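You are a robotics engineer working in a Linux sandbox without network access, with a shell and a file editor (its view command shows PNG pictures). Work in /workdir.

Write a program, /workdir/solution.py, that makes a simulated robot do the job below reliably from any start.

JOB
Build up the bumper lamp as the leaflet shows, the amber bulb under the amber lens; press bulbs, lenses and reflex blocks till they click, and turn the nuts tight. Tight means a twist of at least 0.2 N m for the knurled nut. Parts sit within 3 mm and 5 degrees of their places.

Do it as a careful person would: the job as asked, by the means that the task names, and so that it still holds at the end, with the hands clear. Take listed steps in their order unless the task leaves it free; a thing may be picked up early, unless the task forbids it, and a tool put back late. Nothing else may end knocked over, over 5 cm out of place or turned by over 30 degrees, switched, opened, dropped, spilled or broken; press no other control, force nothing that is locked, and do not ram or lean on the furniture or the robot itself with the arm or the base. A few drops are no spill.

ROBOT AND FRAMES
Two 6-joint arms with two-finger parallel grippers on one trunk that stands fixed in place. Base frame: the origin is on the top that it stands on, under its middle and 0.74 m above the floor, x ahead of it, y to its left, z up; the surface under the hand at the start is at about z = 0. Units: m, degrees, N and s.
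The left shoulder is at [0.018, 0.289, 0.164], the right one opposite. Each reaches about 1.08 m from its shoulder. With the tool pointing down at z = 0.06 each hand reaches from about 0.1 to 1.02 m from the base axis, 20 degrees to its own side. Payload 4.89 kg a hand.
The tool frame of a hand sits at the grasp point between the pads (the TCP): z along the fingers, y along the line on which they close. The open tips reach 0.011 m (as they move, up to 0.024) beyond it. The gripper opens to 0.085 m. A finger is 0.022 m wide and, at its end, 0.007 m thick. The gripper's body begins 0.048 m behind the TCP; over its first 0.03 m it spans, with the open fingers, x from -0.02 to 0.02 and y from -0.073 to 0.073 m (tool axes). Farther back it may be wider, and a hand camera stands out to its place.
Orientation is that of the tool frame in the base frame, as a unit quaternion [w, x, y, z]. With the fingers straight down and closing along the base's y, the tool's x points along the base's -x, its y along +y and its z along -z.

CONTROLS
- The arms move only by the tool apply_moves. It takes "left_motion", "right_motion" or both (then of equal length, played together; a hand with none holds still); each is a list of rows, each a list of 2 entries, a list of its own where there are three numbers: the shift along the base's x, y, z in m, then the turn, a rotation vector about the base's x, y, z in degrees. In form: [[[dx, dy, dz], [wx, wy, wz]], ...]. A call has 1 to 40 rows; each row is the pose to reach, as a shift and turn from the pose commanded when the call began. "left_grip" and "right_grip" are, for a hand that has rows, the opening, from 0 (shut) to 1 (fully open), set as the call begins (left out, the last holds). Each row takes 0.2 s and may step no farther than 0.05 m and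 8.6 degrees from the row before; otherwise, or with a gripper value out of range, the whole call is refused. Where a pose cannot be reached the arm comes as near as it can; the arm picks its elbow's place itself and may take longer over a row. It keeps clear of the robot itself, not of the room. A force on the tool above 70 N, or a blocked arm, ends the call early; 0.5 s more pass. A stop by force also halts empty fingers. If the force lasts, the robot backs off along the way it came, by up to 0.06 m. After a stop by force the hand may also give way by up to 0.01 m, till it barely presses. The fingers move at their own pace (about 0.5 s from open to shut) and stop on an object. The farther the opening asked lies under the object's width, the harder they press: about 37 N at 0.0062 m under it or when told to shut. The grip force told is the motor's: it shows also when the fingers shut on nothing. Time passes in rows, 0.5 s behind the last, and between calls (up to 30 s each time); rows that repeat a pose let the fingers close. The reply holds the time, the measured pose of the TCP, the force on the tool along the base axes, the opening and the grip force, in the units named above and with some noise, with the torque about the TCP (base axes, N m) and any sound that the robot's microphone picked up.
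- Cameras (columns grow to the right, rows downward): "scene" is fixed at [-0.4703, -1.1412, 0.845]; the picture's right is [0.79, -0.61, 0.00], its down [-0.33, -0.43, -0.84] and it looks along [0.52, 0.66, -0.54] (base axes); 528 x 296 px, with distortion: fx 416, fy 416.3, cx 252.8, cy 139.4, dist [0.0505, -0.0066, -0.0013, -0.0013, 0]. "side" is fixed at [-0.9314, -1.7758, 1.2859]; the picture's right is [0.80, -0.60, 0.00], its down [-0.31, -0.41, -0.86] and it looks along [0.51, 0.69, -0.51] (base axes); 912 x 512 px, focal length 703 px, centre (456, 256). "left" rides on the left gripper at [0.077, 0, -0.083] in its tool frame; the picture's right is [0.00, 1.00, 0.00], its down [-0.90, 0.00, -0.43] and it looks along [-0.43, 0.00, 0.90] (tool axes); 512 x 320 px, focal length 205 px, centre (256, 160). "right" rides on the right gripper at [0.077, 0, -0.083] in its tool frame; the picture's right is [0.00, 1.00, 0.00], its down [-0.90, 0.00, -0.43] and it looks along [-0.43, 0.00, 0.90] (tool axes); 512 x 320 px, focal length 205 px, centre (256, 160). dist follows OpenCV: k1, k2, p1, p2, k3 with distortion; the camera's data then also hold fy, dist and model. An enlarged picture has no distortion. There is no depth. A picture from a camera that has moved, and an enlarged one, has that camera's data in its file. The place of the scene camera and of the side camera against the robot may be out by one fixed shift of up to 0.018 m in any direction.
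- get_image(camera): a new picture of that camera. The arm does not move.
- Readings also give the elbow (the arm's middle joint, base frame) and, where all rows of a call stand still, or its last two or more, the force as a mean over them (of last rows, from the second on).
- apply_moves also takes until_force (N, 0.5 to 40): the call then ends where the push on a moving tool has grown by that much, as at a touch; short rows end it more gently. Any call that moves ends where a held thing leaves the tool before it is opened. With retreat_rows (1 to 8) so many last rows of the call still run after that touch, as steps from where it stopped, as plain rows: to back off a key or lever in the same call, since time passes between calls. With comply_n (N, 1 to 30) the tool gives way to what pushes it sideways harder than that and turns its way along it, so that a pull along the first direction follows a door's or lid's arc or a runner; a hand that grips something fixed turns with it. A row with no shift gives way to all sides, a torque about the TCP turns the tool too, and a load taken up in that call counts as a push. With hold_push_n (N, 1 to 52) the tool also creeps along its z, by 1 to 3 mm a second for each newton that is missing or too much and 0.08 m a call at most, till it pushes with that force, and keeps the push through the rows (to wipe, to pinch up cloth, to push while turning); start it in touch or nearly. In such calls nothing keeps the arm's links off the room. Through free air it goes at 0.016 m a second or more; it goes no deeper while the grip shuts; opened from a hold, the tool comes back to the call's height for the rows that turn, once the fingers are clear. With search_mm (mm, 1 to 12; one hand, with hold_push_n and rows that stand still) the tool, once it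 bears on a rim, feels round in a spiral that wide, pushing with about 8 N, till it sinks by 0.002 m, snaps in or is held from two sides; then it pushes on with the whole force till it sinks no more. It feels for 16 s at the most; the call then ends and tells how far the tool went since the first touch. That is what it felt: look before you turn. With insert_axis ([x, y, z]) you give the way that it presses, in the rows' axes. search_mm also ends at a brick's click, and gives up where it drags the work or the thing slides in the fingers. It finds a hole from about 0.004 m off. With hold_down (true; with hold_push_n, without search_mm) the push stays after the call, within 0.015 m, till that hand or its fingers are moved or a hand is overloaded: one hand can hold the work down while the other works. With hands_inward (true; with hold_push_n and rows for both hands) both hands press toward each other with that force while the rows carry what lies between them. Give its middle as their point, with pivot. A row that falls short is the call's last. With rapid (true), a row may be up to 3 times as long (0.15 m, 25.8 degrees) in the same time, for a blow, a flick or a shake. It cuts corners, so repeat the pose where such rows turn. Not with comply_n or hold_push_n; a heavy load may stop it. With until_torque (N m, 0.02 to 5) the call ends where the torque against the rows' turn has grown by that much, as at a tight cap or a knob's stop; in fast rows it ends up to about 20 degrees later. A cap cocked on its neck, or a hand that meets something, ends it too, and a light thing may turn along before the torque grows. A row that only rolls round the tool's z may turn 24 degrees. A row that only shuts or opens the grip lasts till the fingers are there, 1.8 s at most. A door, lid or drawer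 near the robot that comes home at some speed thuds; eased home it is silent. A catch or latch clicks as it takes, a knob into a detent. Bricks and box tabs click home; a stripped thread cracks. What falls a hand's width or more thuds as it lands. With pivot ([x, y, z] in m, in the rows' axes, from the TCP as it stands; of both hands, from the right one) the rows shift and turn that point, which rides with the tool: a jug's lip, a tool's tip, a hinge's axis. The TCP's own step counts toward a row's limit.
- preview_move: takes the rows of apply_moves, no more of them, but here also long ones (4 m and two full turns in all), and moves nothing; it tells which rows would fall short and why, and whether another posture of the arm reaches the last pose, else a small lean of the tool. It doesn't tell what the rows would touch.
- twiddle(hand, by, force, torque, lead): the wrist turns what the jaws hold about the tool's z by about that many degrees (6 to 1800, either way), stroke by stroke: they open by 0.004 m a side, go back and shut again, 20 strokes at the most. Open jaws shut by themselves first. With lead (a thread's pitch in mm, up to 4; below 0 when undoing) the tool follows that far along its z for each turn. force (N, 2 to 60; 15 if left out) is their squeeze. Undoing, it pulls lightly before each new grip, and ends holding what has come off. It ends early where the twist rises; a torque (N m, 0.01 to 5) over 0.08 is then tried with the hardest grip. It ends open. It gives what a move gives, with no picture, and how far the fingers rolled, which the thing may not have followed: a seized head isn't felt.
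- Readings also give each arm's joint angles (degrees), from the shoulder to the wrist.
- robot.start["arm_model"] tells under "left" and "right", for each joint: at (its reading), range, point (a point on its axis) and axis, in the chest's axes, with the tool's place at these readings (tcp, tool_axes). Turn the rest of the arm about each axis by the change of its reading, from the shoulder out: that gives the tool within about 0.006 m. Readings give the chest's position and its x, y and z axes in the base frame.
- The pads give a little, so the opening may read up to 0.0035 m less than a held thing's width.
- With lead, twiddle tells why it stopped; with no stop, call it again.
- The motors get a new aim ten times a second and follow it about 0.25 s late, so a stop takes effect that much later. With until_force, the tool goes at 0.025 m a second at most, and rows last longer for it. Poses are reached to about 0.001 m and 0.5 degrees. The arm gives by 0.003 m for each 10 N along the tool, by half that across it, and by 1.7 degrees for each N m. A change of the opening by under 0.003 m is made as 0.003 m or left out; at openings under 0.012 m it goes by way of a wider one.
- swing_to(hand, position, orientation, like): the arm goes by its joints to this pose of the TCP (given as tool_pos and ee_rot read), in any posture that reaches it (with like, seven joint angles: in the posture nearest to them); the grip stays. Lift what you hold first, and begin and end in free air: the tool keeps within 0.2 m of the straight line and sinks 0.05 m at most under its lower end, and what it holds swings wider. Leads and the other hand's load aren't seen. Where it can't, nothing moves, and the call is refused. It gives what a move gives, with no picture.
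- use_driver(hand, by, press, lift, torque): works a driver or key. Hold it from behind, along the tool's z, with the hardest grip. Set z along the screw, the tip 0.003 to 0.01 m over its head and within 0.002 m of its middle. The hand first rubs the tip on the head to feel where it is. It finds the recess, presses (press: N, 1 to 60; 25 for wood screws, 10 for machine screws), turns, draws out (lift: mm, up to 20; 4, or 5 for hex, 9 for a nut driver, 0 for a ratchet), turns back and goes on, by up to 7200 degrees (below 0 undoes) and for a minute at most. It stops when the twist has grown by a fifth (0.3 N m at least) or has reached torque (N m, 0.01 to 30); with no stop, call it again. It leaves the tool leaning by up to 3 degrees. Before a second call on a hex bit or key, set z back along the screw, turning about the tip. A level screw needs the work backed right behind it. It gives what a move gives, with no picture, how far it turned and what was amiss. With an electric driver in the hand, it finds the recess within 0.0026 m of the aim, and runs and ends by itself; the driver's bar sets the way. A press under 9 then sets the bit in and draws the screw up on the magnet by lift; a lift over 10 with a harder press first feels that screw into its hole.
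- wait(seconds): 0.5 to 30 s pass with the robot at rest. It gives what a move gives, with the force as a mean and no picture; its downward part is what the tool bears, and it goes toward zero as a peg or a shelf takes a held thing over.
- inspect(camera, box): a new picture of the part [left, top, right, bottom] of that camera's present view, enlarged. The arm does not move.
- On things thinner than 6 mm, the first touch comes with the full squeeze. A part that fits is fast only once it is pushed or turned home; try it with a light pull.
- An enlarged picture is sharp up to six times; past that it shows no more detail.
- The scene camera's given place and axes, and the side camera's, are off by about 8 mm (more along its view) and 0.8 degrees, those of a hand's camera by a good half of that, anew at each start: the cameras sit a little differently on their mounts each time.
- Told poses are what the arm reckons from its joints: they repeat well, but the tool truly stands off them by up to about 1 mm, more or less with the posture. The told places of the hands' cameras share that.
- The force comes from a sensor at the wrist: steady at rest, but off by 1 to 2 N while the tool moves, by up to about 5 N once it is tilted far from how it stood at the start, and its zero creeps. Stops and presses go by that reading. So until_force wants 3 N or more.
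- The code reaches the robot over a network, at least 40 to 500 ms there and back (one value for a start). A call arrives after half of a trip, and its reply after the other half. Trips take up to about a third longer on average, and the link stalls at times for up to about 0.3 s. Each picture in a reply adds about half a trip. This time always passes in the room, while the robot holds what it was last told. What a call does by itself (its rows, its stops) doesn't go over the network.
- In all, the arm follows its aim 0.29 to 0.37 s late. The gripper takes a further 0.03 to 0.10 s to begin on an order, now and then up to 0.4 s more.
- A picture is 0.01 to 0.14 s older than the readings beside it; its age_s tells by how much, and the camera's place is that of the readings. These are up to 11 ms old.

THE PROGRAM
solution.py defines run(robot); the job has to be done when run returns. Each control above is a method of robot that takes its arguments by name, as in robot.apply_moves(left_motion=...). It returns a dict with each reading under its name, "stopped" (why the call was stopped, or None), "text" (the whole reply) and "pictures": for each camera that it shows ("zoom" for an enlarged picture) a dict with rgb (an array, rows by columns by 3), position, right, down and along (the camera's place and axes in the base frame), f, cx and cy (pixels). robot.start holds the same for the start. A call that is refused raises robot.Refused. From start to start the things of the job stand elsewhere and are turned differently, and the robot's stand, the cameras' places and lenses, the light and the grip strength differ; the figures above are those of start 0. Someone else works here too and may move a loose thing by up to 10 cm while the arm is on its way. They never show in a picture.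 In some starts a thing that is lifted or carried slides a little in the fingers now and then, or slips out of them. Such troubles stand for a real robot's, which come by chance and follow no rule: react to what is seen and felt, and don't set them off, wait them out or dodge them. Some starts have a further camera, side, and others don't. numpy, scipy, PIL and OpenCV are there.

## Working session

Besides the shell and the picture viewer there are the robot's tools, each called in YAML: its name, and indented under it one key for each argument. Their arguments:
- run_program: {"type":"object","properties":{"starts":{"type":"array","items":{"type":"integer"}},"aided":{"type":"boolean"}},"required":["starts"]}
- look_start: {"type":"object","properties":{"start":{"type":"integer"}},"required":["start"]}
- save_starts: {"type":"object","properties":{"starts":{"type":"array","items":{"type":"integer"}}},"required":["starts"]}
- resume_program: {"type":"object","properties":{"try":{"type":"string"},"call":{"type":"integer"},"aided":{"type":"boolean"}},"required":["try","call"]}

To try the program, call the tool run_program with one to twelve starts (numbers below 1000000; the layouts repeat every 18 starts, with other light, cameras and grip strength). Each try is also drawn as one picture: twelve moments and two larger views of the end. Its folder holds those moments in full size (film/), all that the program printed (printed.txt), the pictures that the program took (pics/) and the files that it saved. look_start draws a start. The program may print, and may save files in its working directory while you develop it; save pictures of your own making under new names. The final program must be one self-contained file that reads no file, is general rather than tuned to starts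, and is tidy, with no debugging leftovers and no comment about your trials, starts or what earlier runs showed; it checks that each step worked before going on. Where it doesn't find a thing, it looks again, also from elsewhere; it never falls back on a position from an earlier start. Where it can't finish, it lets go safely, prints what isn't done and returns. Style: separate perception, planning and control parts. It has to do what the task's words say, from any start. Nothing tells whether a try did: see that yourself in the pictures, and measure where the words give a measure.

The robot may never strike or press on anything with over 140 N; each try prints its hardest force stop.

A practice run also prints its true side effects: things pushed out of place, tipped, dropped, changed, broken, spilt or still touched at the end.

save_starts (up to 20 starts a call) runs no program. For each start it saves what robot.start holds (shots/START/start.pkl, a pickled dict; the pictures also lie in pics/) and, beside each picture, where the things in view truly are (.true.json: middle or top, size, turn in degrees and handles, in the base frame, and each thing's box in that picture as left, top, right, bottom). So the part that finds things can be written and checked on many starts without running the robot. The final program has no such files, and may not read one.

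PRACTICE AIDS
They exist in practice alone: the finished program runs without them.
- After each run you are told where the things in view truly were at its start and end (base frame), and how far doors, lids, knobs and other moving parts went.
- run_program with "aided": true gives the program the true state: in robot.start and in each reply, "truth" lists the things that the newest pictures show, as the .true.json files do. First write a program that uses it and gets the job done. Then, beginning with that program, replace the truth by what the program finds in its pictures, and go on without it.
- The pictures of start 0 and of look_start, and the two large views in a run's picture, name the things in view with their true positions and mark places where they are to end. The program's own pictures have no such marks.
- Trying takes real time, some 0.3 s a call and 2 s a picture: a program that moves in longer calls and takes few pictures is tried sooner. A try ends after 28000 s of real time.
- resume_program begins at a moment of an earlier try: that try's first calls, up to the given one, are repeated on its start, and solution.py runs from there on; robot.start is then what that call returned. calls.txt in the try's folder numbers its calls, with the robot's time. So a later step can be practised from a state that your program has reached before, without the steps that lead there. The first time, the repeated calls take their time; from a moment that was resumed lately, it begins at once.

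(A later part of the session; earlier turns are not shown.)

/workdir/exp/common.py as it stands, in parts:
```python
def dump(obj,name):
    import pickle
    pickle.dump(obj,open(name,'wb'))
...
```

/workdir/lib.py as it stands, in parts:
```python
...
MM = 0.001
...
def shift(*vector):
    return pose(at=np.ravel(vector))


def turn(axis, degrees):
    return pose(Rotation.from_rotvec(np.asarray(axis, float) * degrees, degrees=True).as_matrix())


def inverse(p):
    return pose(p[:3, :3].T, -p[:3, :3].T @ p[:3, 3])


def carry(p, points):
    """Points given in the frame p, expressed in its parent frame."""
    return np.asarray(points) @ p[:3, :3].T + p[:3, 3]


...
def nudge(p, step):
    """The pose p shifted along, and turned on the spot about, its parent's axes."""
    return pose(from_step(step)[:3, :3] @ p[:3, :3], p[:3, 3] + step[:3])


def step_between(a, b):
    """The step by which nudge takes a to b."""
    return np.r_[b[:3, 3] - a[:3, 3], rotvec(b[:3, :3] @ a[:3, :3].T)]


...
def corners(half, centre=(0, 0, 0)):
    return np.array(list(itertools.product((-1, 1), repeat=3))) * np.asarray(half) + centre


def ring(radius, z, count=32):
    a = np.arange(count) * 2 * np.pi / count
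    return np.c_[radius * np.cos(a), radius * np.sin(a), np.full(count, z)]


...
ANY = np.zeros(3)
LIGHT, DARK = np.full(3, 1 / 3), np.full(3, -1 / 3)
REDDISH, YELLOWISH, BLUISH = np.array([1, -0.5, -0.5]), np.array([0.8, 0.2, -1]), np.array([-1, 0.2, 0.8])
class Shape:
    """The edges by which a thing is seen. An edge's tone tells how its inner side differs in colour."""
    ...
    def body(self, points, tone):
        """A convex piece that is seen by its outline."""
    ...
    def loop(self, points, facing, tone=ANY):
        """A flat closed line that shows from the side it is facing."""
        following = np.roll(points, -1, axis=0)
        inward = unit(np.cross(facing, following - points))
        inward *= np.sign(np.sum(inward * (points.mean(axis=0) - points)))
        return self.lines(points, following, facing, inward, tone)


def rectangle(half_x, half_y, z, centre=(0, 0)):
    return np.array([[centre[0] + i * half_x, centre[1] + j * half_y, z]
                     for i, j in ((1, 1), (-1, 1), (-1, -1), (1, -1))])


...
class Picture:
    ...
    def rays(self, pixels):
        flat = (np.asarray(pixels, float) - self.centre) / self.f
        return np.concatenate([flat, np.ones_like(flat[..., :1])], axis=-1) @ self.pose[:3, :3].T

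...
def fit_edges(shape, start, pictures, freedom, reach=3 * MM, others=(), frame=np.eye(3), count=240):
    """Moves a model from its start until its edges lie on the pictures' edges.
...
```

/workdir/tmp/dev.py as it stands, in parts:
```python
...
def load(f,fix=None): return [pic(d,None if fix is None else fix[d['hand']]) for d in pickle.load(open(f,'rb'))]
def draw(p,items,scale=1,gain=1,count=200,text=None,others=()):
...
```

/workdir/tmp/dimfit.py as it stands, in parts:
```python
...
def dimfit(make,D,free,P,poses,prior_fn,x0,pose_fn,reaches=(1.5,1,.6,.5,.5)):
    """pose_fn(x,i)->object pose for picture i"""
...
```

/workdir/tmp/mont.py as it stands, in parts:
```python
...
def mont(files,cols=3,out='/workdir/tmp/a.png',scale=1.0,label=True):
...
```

```bash
cd /workdir && cat exp/common.py exp/close.py tmp/dev.py tmp/dimfit.py tmp/hfit.py tmp/truth.py tmp/mont.py build.py
```

```text
def dump(obj,name):
    import pickle
    pickle.dump(obj,open(name,'wb'))
def pd(p):
    d=dict(p.__dict__); 
    return {k:d[k] for k in('rgb','told','pose','f','centre','hand','tool','opening','rods','size')}
def view_pose(point,dist,yaw,pitch,off=8):
    t=tool_at([0,0,0],yaw,25.5-pitch-off); cam=t@CAMERA_MOUNT
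    d=(cam@turn(X,off))[:3,2]
    return shift(np.array(point)-dist*d-cam[:3,3])@t
def begin(robot):
    rig=Rig(robot)
    for arm in rig.arms.values():
        t=arm.tool.copy(); t[2,3]=max(t[2,3],0.35); arm.go(t)
    rig.boxes['back']=[(shift(0.65,0,0.135),np.array([0.10,1.2,0.135]))]
    return rig
def park(rig,arm):
    s=arm.chain.mirror[1]; rig.travel(arm,tool_at([0.22,0.82*s,0.33],70*s,0))
def run(robot):
    rig=begin(robot); pics=[]
    rig.boxes['low']=[(shift(0.3,0,0.0),np.array([0.5,1.2,0.062]))]
    def look(arm,name,pt,half,views):
        for dist,yaw,pitch in views:
            t=view_pose(pt,dist,yaw,pitch)
            g=rig.space(arm).room(t,hand_balls(0.085))
            if min(g[0][0],g[1][0])<0.003: print('skip',name,yaw,pitch); continue
            try: rig.travel(arm,t)
            except Trouble as e: print(name,e); continue
            p=pd(rig.picture(arm,corners(half,pt))); p['name']=name; pics.append(p)
    L,R=rig.arms['left'],rig.arms['right']
    park(rig,R)
    H=np.array([0.25,0.05,0.03])
    hv=[(0.24,0,0),(0.22,0,30),(0.24,40,20),(0.24,-40,20),(0.26,-90,0),(0.24,-90,35),(0.24,90,35),(0.26,90,0),(0.22,0,-20),(0.24,-140,20),(0.24,140,25),(0.24,180,25)]
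    look(L,'housing',H,[0.045,0.11,0.01],hv)
    pics.append(dict(pd(rig.picture(L)),name='housing_wide'))
    for e in(-1,1): look(L,'end',H+[0,0.13*e,0.01],[0.035,0.05,0.01],[(0.18,0,0),(0.18,0,40),(0.18,-90*e,40)])
    V=[(0.19,0,0),(0.2,0,45),(0.2,-70,45),(0.2,70,45),(0.2,-140,40),(0.2,140,40)]
    look(L,'amber bulb',[0.376,0.315,0.01],[0.022]*3,V)
    look(L,'clear bulb',[0.376,0.493,0.01],[0.022]*3,V)
    look(L,'clear bulb',[0.251,0.583,0.01],[0.022]*3,V)
    look(L,'reflector',[0.437,0.401,0.01],[0.03]*3,V)
    look(L,'stand',[0.315,0.37,0.01],[0.02]*3,V[:3])
    park(rig,L)
    look(R,'housing',H,[0.045,0.11,0.01],hv)
    look(R,'lens',[0.396,-0.271,0.022],[0.035]*3,V)
    look(R,'block',[0.296,-0.107,0.013],[0.025]*3,V)
    look(R,'nut',[0.192,-0.059,0.008],[0.015]*3,V)
    look(R,'bezel',[0.415,-0.031,0.012],[0.05,0.17,0.01],[(0.25,0,0),(0.25,0,35),(0.25,0,-25)])
    look(R,'bezel_end',[0.395,-0.17,0.012],[0.04,0.04,0.01],V)
    dump(pics,'close.pkl')
import sys,pickle,glob,time; sys.path[:0]=['/workdir','/workdir/tmp']
from lib import *
import lib
from mont import mont
np.set_printoptions(precision=2,suppress=True,linewidth=200)
U=np.array([1e3,1e3,1e3,1,1,1])
def pic(d,fix=None):
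    t=d['told']
    p=Picture(dict(rgb=d['rgb'],right=t[:3,0],down=t[:3,1],along=t[:3,2],position=t[:3,3],f=d['f'],cx=d['centre'][0]+.5,cy=d['centre'][1]+.5),np.eye(4),d['hand'],d['tool'],d['opening'],d['rods'])
    p.pose=d['pose'] if fix is None else p.told@fix
    p.name=d.get('name'); p.extra=d
    return p
def load(f,fix=None): return [pic(d,None if fix is None else fix[d['hand']]) for d in pickle.load(open(f,'rb'))]
def draw(p,items,scale=1,gain=1,count=200,text=None,others=()):
    im=np.clip(p.rgb[:,:,::-1]*float(gain),0,255).astype(np.uint8)
    if scale!=1: im=cv2.resize(im,None,fx=scale,fy=scale,interpolation=cv2.INTER_CUBIC)
    im=np.ascontiguousarray(im)
    for sh,at in items:
        pts,n,t=edge_points(sh,at,p,count,others)
        for u in p.project(pts): cv2.circle(im,tuple((((u+.5)*scale-.5)*16).round().astype(int).tolist()),12,(0,255,0),-1,cv2.LINE_AA,4)
    if text: cv2.putText(im,text,(3,14),0,0.5,(0,255,255),1)
    return im
from dev import *
def observe(s,at,p,reach,count=300):
    pts,n,t=edge_points(s,at,p,count)
    if len(pts)==0: return np.zeros((0,2)),np.zeros((0,2)),np.zeros(0),np.zeros((0,3))
    u=p.project(pts); o,c=edge_offsets(p,u,n,t,max(2,reach*np.median(p.scale(pts))))
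    return u+o[:,None]*n,n,c,pts
def segs(s,at,p):
    a,b,n1,n2,_,_=s.edges.transpose(1,0,2); eye=carry(inverse(at),p.eye)
    f1,f2=[np.sum((eye-a)*n,1)>0 for n in(n1,n2)]; m=(f1!=f2)|(s.creases&f1)
    return p.project(carry(at,a[m])),p.project(carry(at,b[m]))
def dist(u0,q,n,A,B):
    d=B-A; L=np.linalg.norm(d,axis=1)+1e-9; d=d/L[:,None]
    off=u0[:,None]-A; t=np.clip(np.sum(off*d,2),0,L); D=np.linalg.norm(off-t[...,None]*d,axis=2)+20*np.abs(n@d.T)
    k=np.argmin(D,1); nn=d[k]@[[0,1],[-1,0]]; nn*=np.sign(np.sum(nn*n,1))[:,None]
    return np.sum((q-A[k])*nn,1)
def dimfit(make,D,free,P,poses,prior_fn,x0,pose_fn,reaches=(1.5,1,.6,.5,.5)):
    """pose_fn(x,i)->object pose for picture i"""
    x=np.r_[[D[k] for k in free],x0].astype(float); nf=len(free); d0=x[:nf].copy()
    for reach in reaches:
        s=make({**D,**dict(zip(free,x[:nf]))})
        obs=[observe(s,pose_fn(x[nf:],i),p,reach*MM) for i,p in enumerate(P)]
        u0=[p.project(o[3]) for p,o in zip(P,obs)]
        def res(x):
            s=make({**D,**dict(zip(free,x[:nf]))}); r=[]
            for i,(p,(q,n,c,_)) in enumerate(zip(P,obs)):
                if len(q): r.append(dist(u0[i],q,n,*segs(s,pose_fn(x[nf:],i),p))*np.sqrt(c))
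            return np.concatenate(r+[prior_fn(x[nf:]),(x[:nf]-d0)/3])
        r0=res(x); J=np.array([(res(x+1e-2*e)-r0)/1e-2 for e in np.eye(len(x))]).T
        npri=len(prior_fn(x[nf:]))+nf; dx=np.zeros(len(x))
        for w in (3,1.5,1,.7,.5,.5):
            r=r0+J@dx; W=1/(1+(r/(w*max(reach,.5)*2))**2)**2; W[-npri:]=1
            dx=-np.linalg.solve(J.T@(J*W[:,None]),J.T@(W*r0))
        x=x+dx
        print(reach,'median %.2f'%np.median(np.abs(r[:-npri])),{k:round(float(v),2) for k,v in zip(free,x)})
    return {**D,**dict(zip(free,x[:nf]))},x[nf:]
from dev import *
P=[p for p in load('/workdir/runs/009_start1/close.pkl') if p.name in('housing','end')]
D=dict(pitch=65,sx=11.5,sy=7,sz=36,ix=8.3,iy=3.5,iz=35,stx=26.7,sty0=43,sty1=33,stz=8,hx=168,hy=29,hz=30,tx=123,ty=23,px=193,py0=-48,py1=56)
def housing(D):
    d={k:v*MM for k,v in D.items()}; s=Shape(); g=[]
    def tag(n): g.extend([n]*(len(s.edges)-len(g)))
    for k,t in((-1,LIGHT),(0,REDDISH),(1,YELLOWISH)):
        c=k*d['pitch']
        s.loop(rectangle(d['sx'],d['sy'],d['sz'],(c,0)),Z,LIGHT); tag('so')
        s.loop(rectangle(d['ix'],d['iy'],d['iz'],(c,0)),Z,DARK); tag('si')
        s.loop(rectangle(d['stx'],(d['sty0']-d['sty1'])/2,d['stz'],(c,(d['sty0']+d['sty1'])/2)),Z,t); tag('strip')
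    s.body(corners([d['hx'],d['hy'],(d['hz']-d['stz'])/2],[0,0,(d['hz']+d['stz'])/2]),DARK); tag('body')
    return s,g
H=shift(0.25,0.05,0)@turn(Z,90)
if __name__=='__main__':
    s,g=housing(D); ims=[]
    for p in P:
        sh=np.array([[x,y,0] for x in np.arange(-8,8.1,1) for y in np.arange(-8,8.1,1)])*MM
        sc=scan_edges(s,[H],sh,[p])[0]; st=shift(sh[np.argmax(sc)])@H
        f=fit_edges(s,st,[p],[.005,.005,.005,1,1,1],reach=1.5*MM)
        print(p.hand,p.name,step_between(H,f.pose)*U,'%.2f %.2f'%(f.score,f.seen))
        ims.append(draw(p,[(s,f.pose)],gain=1.6,count=300))
    mont([ims[i] for i in(0,1,5,7,11,12,13,18,23)],3,scale=1.2)
import json,pickle,numpy as np
def truth(s):
    th={}
    for c in ['scene','side','left','right']:
        try: t=json.load(open(f'/workdir/shots/{s}/pics/000_{c}.true.json'))
        except: continue
        for x in t['things']:
            th[(x['name'],tuple(x['centre']))]=x
    return sorted(th.values(),key=lambda x:x['name'])
if __name__=='__main__':
  import matplotlib
import sys,cv2,numpy as np,os
def mont(files,cols=3,out='/workdir/tmp/a.png',scale=1.0,label=True):
    ims=[]
    for f in files:
        im=cv2.imread(f) if isinstance(f,str) else f
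        if scale!=1: im=cv2.resize(im,None,fx=scale,fy=scale,interpolation=cv2.INTER_CUBIC if scale>1 else cv2.INTER_AREA)
        if label and isinstance(f,str): cv2.putText(im,os.path.basename(f)[:-4],(3,14),0,0.5,(0,255,255),1)
        ims.append(im)
    H=max(i.shape[0] for i in ims);W=max(i.shape[1] for i in ims)
    rows=(len(ims)+cols-1)//cols
    o=np.zeros((rows*H,cols*W,3),np.uint8)
    for k,i in enumerate(ims): o[k//cols*H:k//cols*H+i.shape[0],k%cols*W:k%cols*W+i.shape[1]]=i
    cv2.imwrite(out,o)
if __name__=='__main__':
    mont(sys.argv[4:],int(sys.argv[2]),sys.argv[1],float(sys.argv[3]))
import sys,glob
# usage: build.py [extra files...]   (extra files are appended; they may redefine run)
src=sorted(glob.glob('/workdir/src/*.py'))
txt=''.join(open(f).read() for f in src)
open('/workdir/lib.py','w').write(txt)
if len(sys.argv)>1 and sys.argv[1]=='lib': sys.exit()
for f in sys.argv[1:]: txt+='\n\n'+open(f).read()
open('/workdir/solution.py','w').write(txt)
compile(txt,'solution.py','exec')
```

View /workdir/start0/pics/000_side.png

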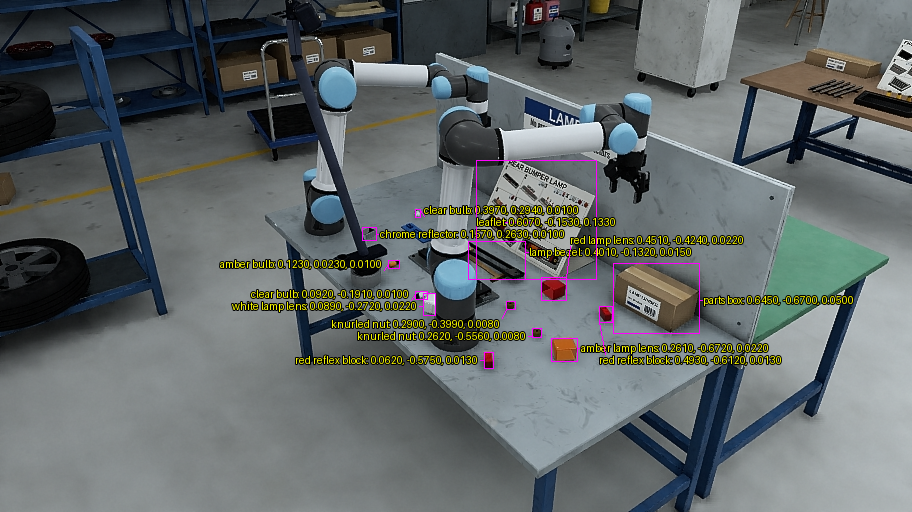

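```bash
cd /workdir && cat tmp/hfit2.py; cd tmp; python3 -c "
from dev import *
P=load('/workdir/runs/009_start1/close.pkl')
print([(i,p.name,p.rgb.shape) for i,p in enumerate(P)][:3])
g=lambda p:np.clip(p.rgb[:,:,::-1]*1.5,0,255).astype(np.uint8)
mont([g(P[i]) for i in (0,1,5,12,13,14,15,16,17)],3,scale=1.2)
"
```

```text
from dimfit import *
from hfit import housing,D
P=[p for p in load('/workdir/runs/009_start1/close.pkl') if p.name=='housing' or p.name=='end']
H=shift(0.25,0.15,0)@turn(Z,90)
s,g=housing(D); keep=[];st=[]
for p in P:
    sh=np.array([[x,y,0] for x in np.arange(-9,9.1,1) for y in np.arange(-9,9.1,1)])*MM
    sc=scan_edges(s,[H],sh,[p])[0]
    f=fit_edges(s,shift(sh[np.argmax(sc)])@H,[p],[.005,.005,.005,1,1,1],reach=1.5*MM)
    print(p.hand,p.name,step_between(H,f.pose)*U,'%.2f %.2f'%(f.score,f.seen))
    if f.seen>0.25: keep.append(p); st.append(f.pose)
P=keep
# x: fix left(6), fix right(6), per picture jitter(6)
def pose_fn(x,i):
    p=P[i]; fix=from_step(x[6*(p.hand=='right'):][:6]/U); j=x[12+6*i:18+6*i]/U
    cam=nudge(p.told@fix,j); return p.pose@inverse(cam)@H
def prior(x): return np.r_[x[:12]/np.tile([5,5,5,1,1,1],2),x[12:]/np.tile([.6,.6,.6,.15,.15,.15],len(P))]
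x0=np.zeros(12+6*len(P))
r=least_squares(lambda x:np.r_[np.concatenate([step_between(pose_fn(x,i),st[i])*U*[3,3,1,1,1,1] for i in range(len(P))]),prior(x)],x0)
free=['sx','sy','sz','ix','iy','iz','stx','sty0','stz','hy','hz','pitch']
D2,x=dimfit(lambda d:housing(d)[0],D,free,P,None,prior,r.x,pose_fn)
print(x[:12].reshape(2,6)); print(x[12:].reshape(-1,6))
pickle.dump({h:from_step(x[6*k:6*k+6]/U) for k,h in enumerate(HANDS)},open('fix1.pkl','wb'))
s=housing(D2)[0]
mont([draw(P[i],[(s,pose_fn(x[12-12:],i))],gain=1.6,count=300) for i in (0,1,5,11,12,13)],3,scale=1.2)
[(0, 'housing', (320, 512, 3)), (1, 'housing', (320, 512, 3)), (2, 'housing', (320, 512, 3))]
```

View /workdir/tmp/a.png

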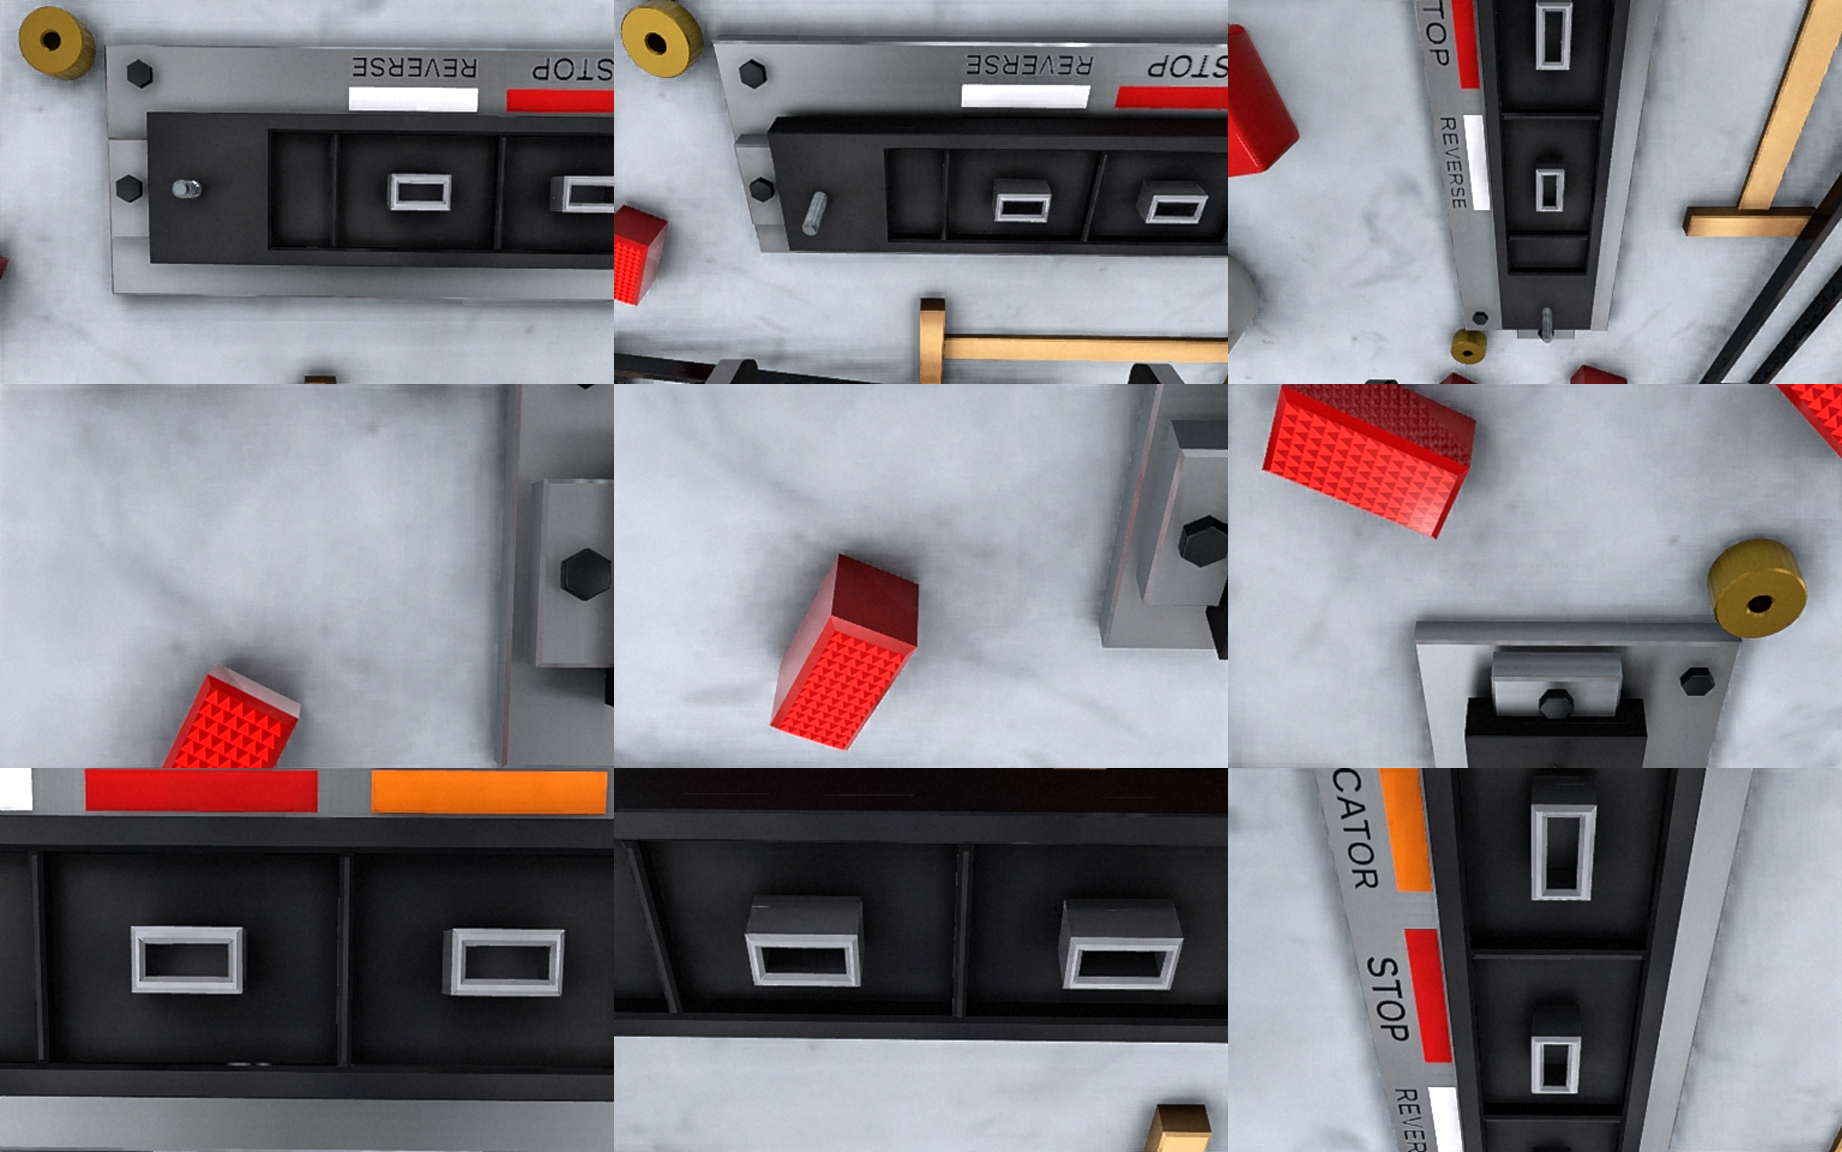

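```bash
cd /workdir/tmp; python3 -c "
from dev import *
P=load('/workdir/runs/009_start1/close.pkl')
g=lambda p:np.clip(p.rgb[:,96:416,::-1]*1.3,0,255).astype(np.uint8)
mont([g(P[i]) for i in list(range(18,33))+list(range(46,60))+[61]],6,scale=1.0)
"
```

```text
(no output)
```

View /workdir/tmp/a.png

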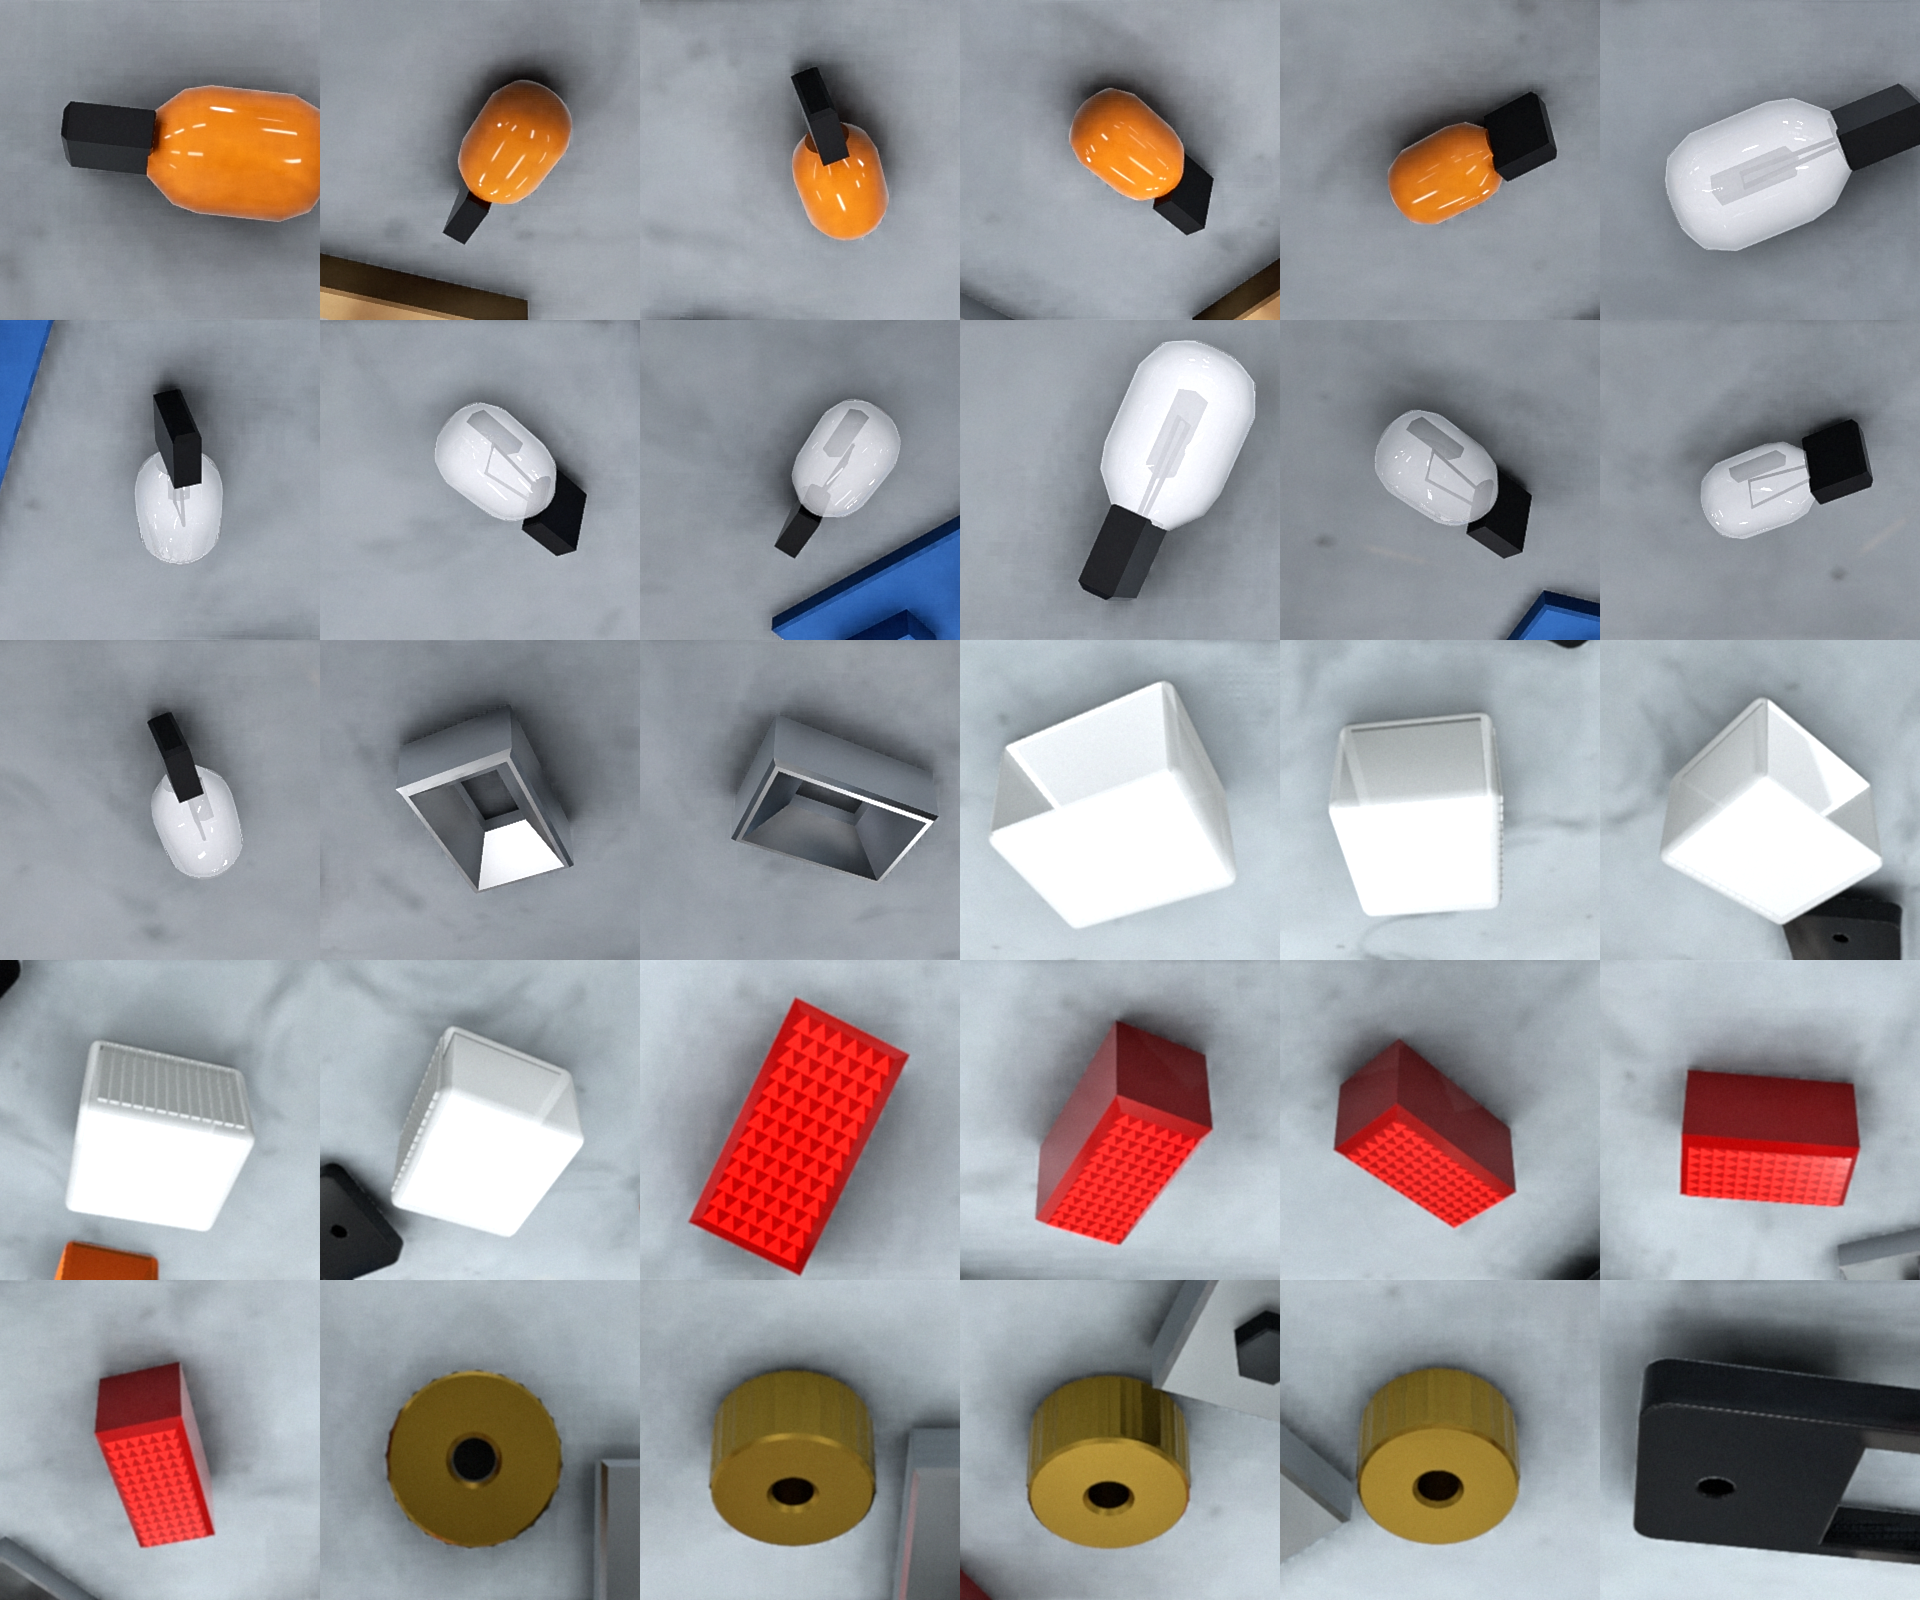

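```bash
cd /workdir/tmp; cat > hfit3.py <<'E'
from dimfit import *
fix=pickle.load(open('fix1.pkl','rb'))
P=[p for p in load('/workdir/runs/009_start1/close.pkl',fix) if p.name=='housing' or p.name=='end']
H=shift(0.25,0.15,0)@turn(Z,90)
D=dict(pitch=64,sx=11.11,sy=6.68,sz=37.5,ix=8.32,iy=3.28,iz=37.3,stx=26.13,sty0=42.14,sty1=33,stz=11.1,hx=168,hy=28.93,hz=30,tx=123,ty=23,px=193,py0=-48,py1=56,
  ux=148,ur=3,uz=57,r1=32,r2=96,rw=1,rz=27,fz=20,bx=0)
def housing(D):
    d={k:v*MM for k,v in D.items()}; s=Shape()
    for k,t in((-1,LIGHT),(0,REDDISH),(1,YELLOWISH)):
        c=k*d['pitch']
        s.loop(rectangle(d['sx'],d['sy'],d['sz'],(c,0)),Z,LIGHT)
        s.loop(rectangle(d['ix'],d['iy'],d['iz'],(c,0)),Z,DARK)
        s.loop(rectangle(d['stx'],(d['sty0']-d['sty1'])/2,d['stz'],(c,(d['sty0']+d['sty1'])/2)),Z,t)
    s.body(corners([d['hx'],d['hy'],(d['hz']-d['stz'])/2],[0,0,(d['hz']+d['stz'])/2]),DARK)
    s.loop(rectangle(d['tx'],d['ty'],d['hz']),Z,ANY)
    for e in(-1,1):
        s.body(np.r_[ring(d['ur'],d['hz'],12),ring(d['ur'],d['uz'],12)]+[e*d['ux'],0,0],LIGHT)
    s.loop(rectangle(d['px'],(d['py1']-d['py0'])/2,d['stz'],(0,(d['py1']+d['py0'])/2)),Z,ANY)
    return s
s=housing(D); st=[]; keep=[]
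for p in P:
    f=fit_edges(s,H,[p],[.001,.001,.001,.1,.1,.1],reach=1.5*MM)
    if f.seen>0.15: keep.append(p); st.append(f.pose)
P=keep
def pose_fn(x,i): return nudge(H,x[6*i:6*i+6]/U)
def prior(x): return x/np.tile([.6,.6,.6,.1,.1,.1],len(P))
x0=np.concatenate([step_between(H,a)*U for a in st])
free=['hx','hy','hz','tx','ty','px','py0','py1','ux','ur','uz','sty1']
D2,x=dimfit(housing,D,free,P,None,prior,x0,pose_fn,reaches=(4,3,2,1,.6,.5))
s=housing(D2)
pickle.dump((D2,[pose_fn(x,i) for i in range(len(P))]),open('h3.pkl','wb'))
print(len(P),x.reshape(-1,6).mean(0))
mont([draw(P[i],[(s,pose_fn(x,i))],gain=1.8,count=500) for i in (0,1,2,3,5,6,7,10,13)],3,scale=1.2)
E
time python3 hfit3.py
```

```text
4 median 0.39 {'hx': 168.05, 'hy': 28.94, 'hz': 30.37, 'tx': 121.71, 'ty': 23.01, 'px': 191.06, 'py0': -45.9, 'py1': 56.98, 'ux': 150.3, 'ur': 2.8, 'uz': 54.73, 'sty1': 32.84}
3 median 0.35 {'hx': 167.87, 'hy': 28.86, 'hz': 30.65, 'tx': 121.61, 'ty': 22.99, 'px': 189.86, 'py0': -44.84, 'py1': 57.17, 'ux': 150.12, 'ur': 2.87, 'uz': 55.49, 'sty1': 32.81}
2 median 0.30 {'hx': 167.89, 'hy': 28.84, 'hz': 30.52, 'tx': 121.62, 'ty': 23.01, 'px': 189.66, 'py0': -44.66, 'py1': 57.12, 'ux': 150.07, 'ur': 2.86, 'uz': 55.27, 'sty1': 32.86}
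1 median 0.25 {'hx': 167.94, 'hy': 28.86, 'hz': 30.3, 'tx': 121.66, 'ty': 23.04, 'px': 189.67, 'py0': -44.55, 'py1': 57.0, 'ux': 150.2, 'ur': 2.9, 'uz': 55.11, 'sty1': 32.91}
0.6 median 0.23 {'hx': 167.98, 'hy': 28.87, 'hz': 30.2, 'tx': 121.69, 'ty': 23.06, 'px': 189.67, 'py0': -44.03, 'py1': 56.96, 'ux': 150.19, 'ur': 2.95, 'uz': 54.69, 'sty1': 32.93}
0.5 median 0.21 {'hx': 167.97, 'hy': 28.88, 'hz': 30.23, 'tx': 121.7, 'ty': 23.06, 'px': 189.67, 'py0': -43.9, 'py1': 56.96, 'ux': 150.17, 'ur': 2.9, 'uz': 55.02, 'sty1': 32.93}
27 [ 0.06 -0.14 -0.01 -0.    0.   -0.  ]
real	0m43.739s
user	0m44.446s
sys	0m0.280s
```

View /workdir/tmp/a.png

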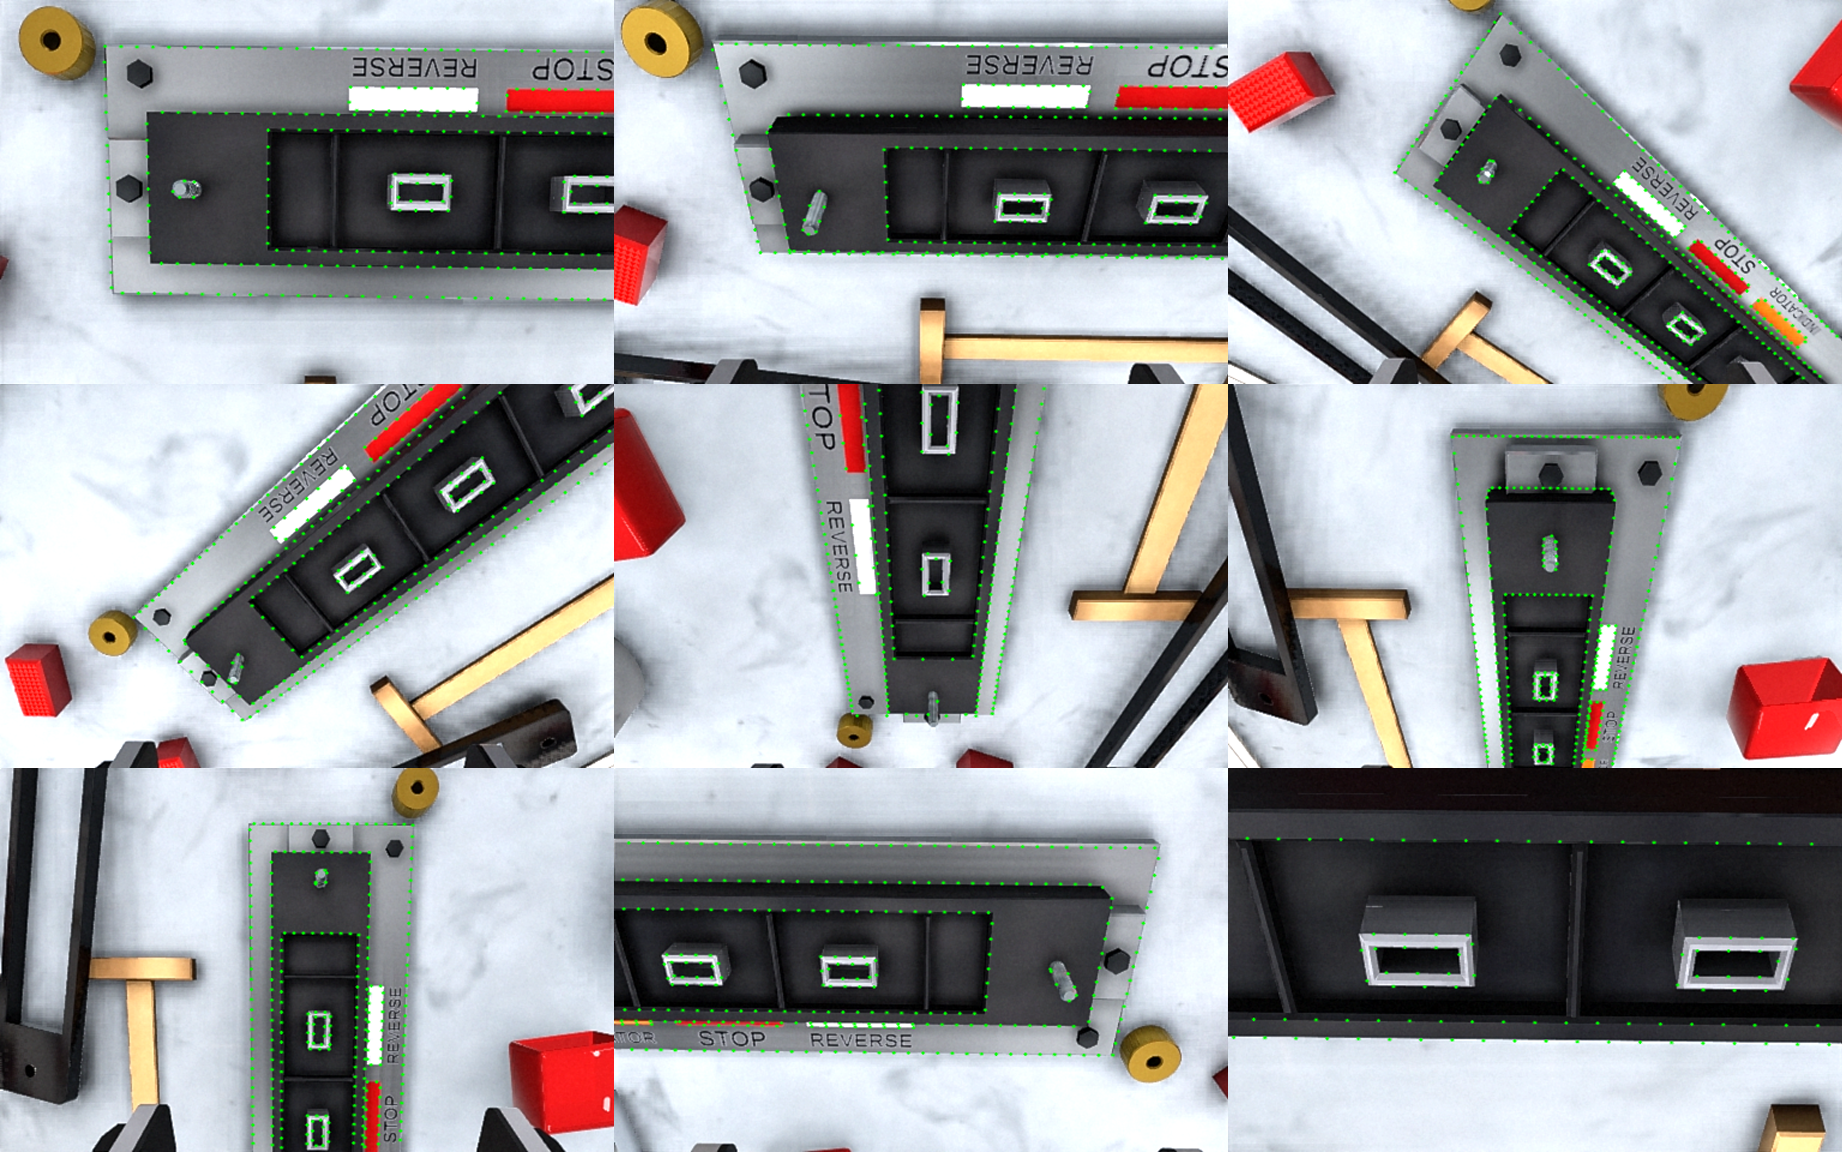

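```bash
cd /workdir/tmp; cat > hfit4.py <<'E'
from dev import *
fix=pickle.load(open('fix1.pkl','rb'))
P=load('/workdir/runs/009_start1/close.pkl',fix)
H=shift(0.25,0.15,0)@turn(Z,90)
def onplane(p,u,ax,val):
    Hi=inverse(H); e=carry(Hi,p.eye); r=Hi[:3,:3]@p.rays(np.array(u,float)); return (e+r*(val*MM-e[ax])/r[ax])*1e3
ims=[]
for i in(15,16,17):
    im=np.clip((P[i].rgb[:,:,::-1]/255.)**0.55*330,0,255).astype(np.uint8); ims.append(im)
mont(ims,2,scale=2)
E
python3 hfit4.py
```

```text
(no output)
```

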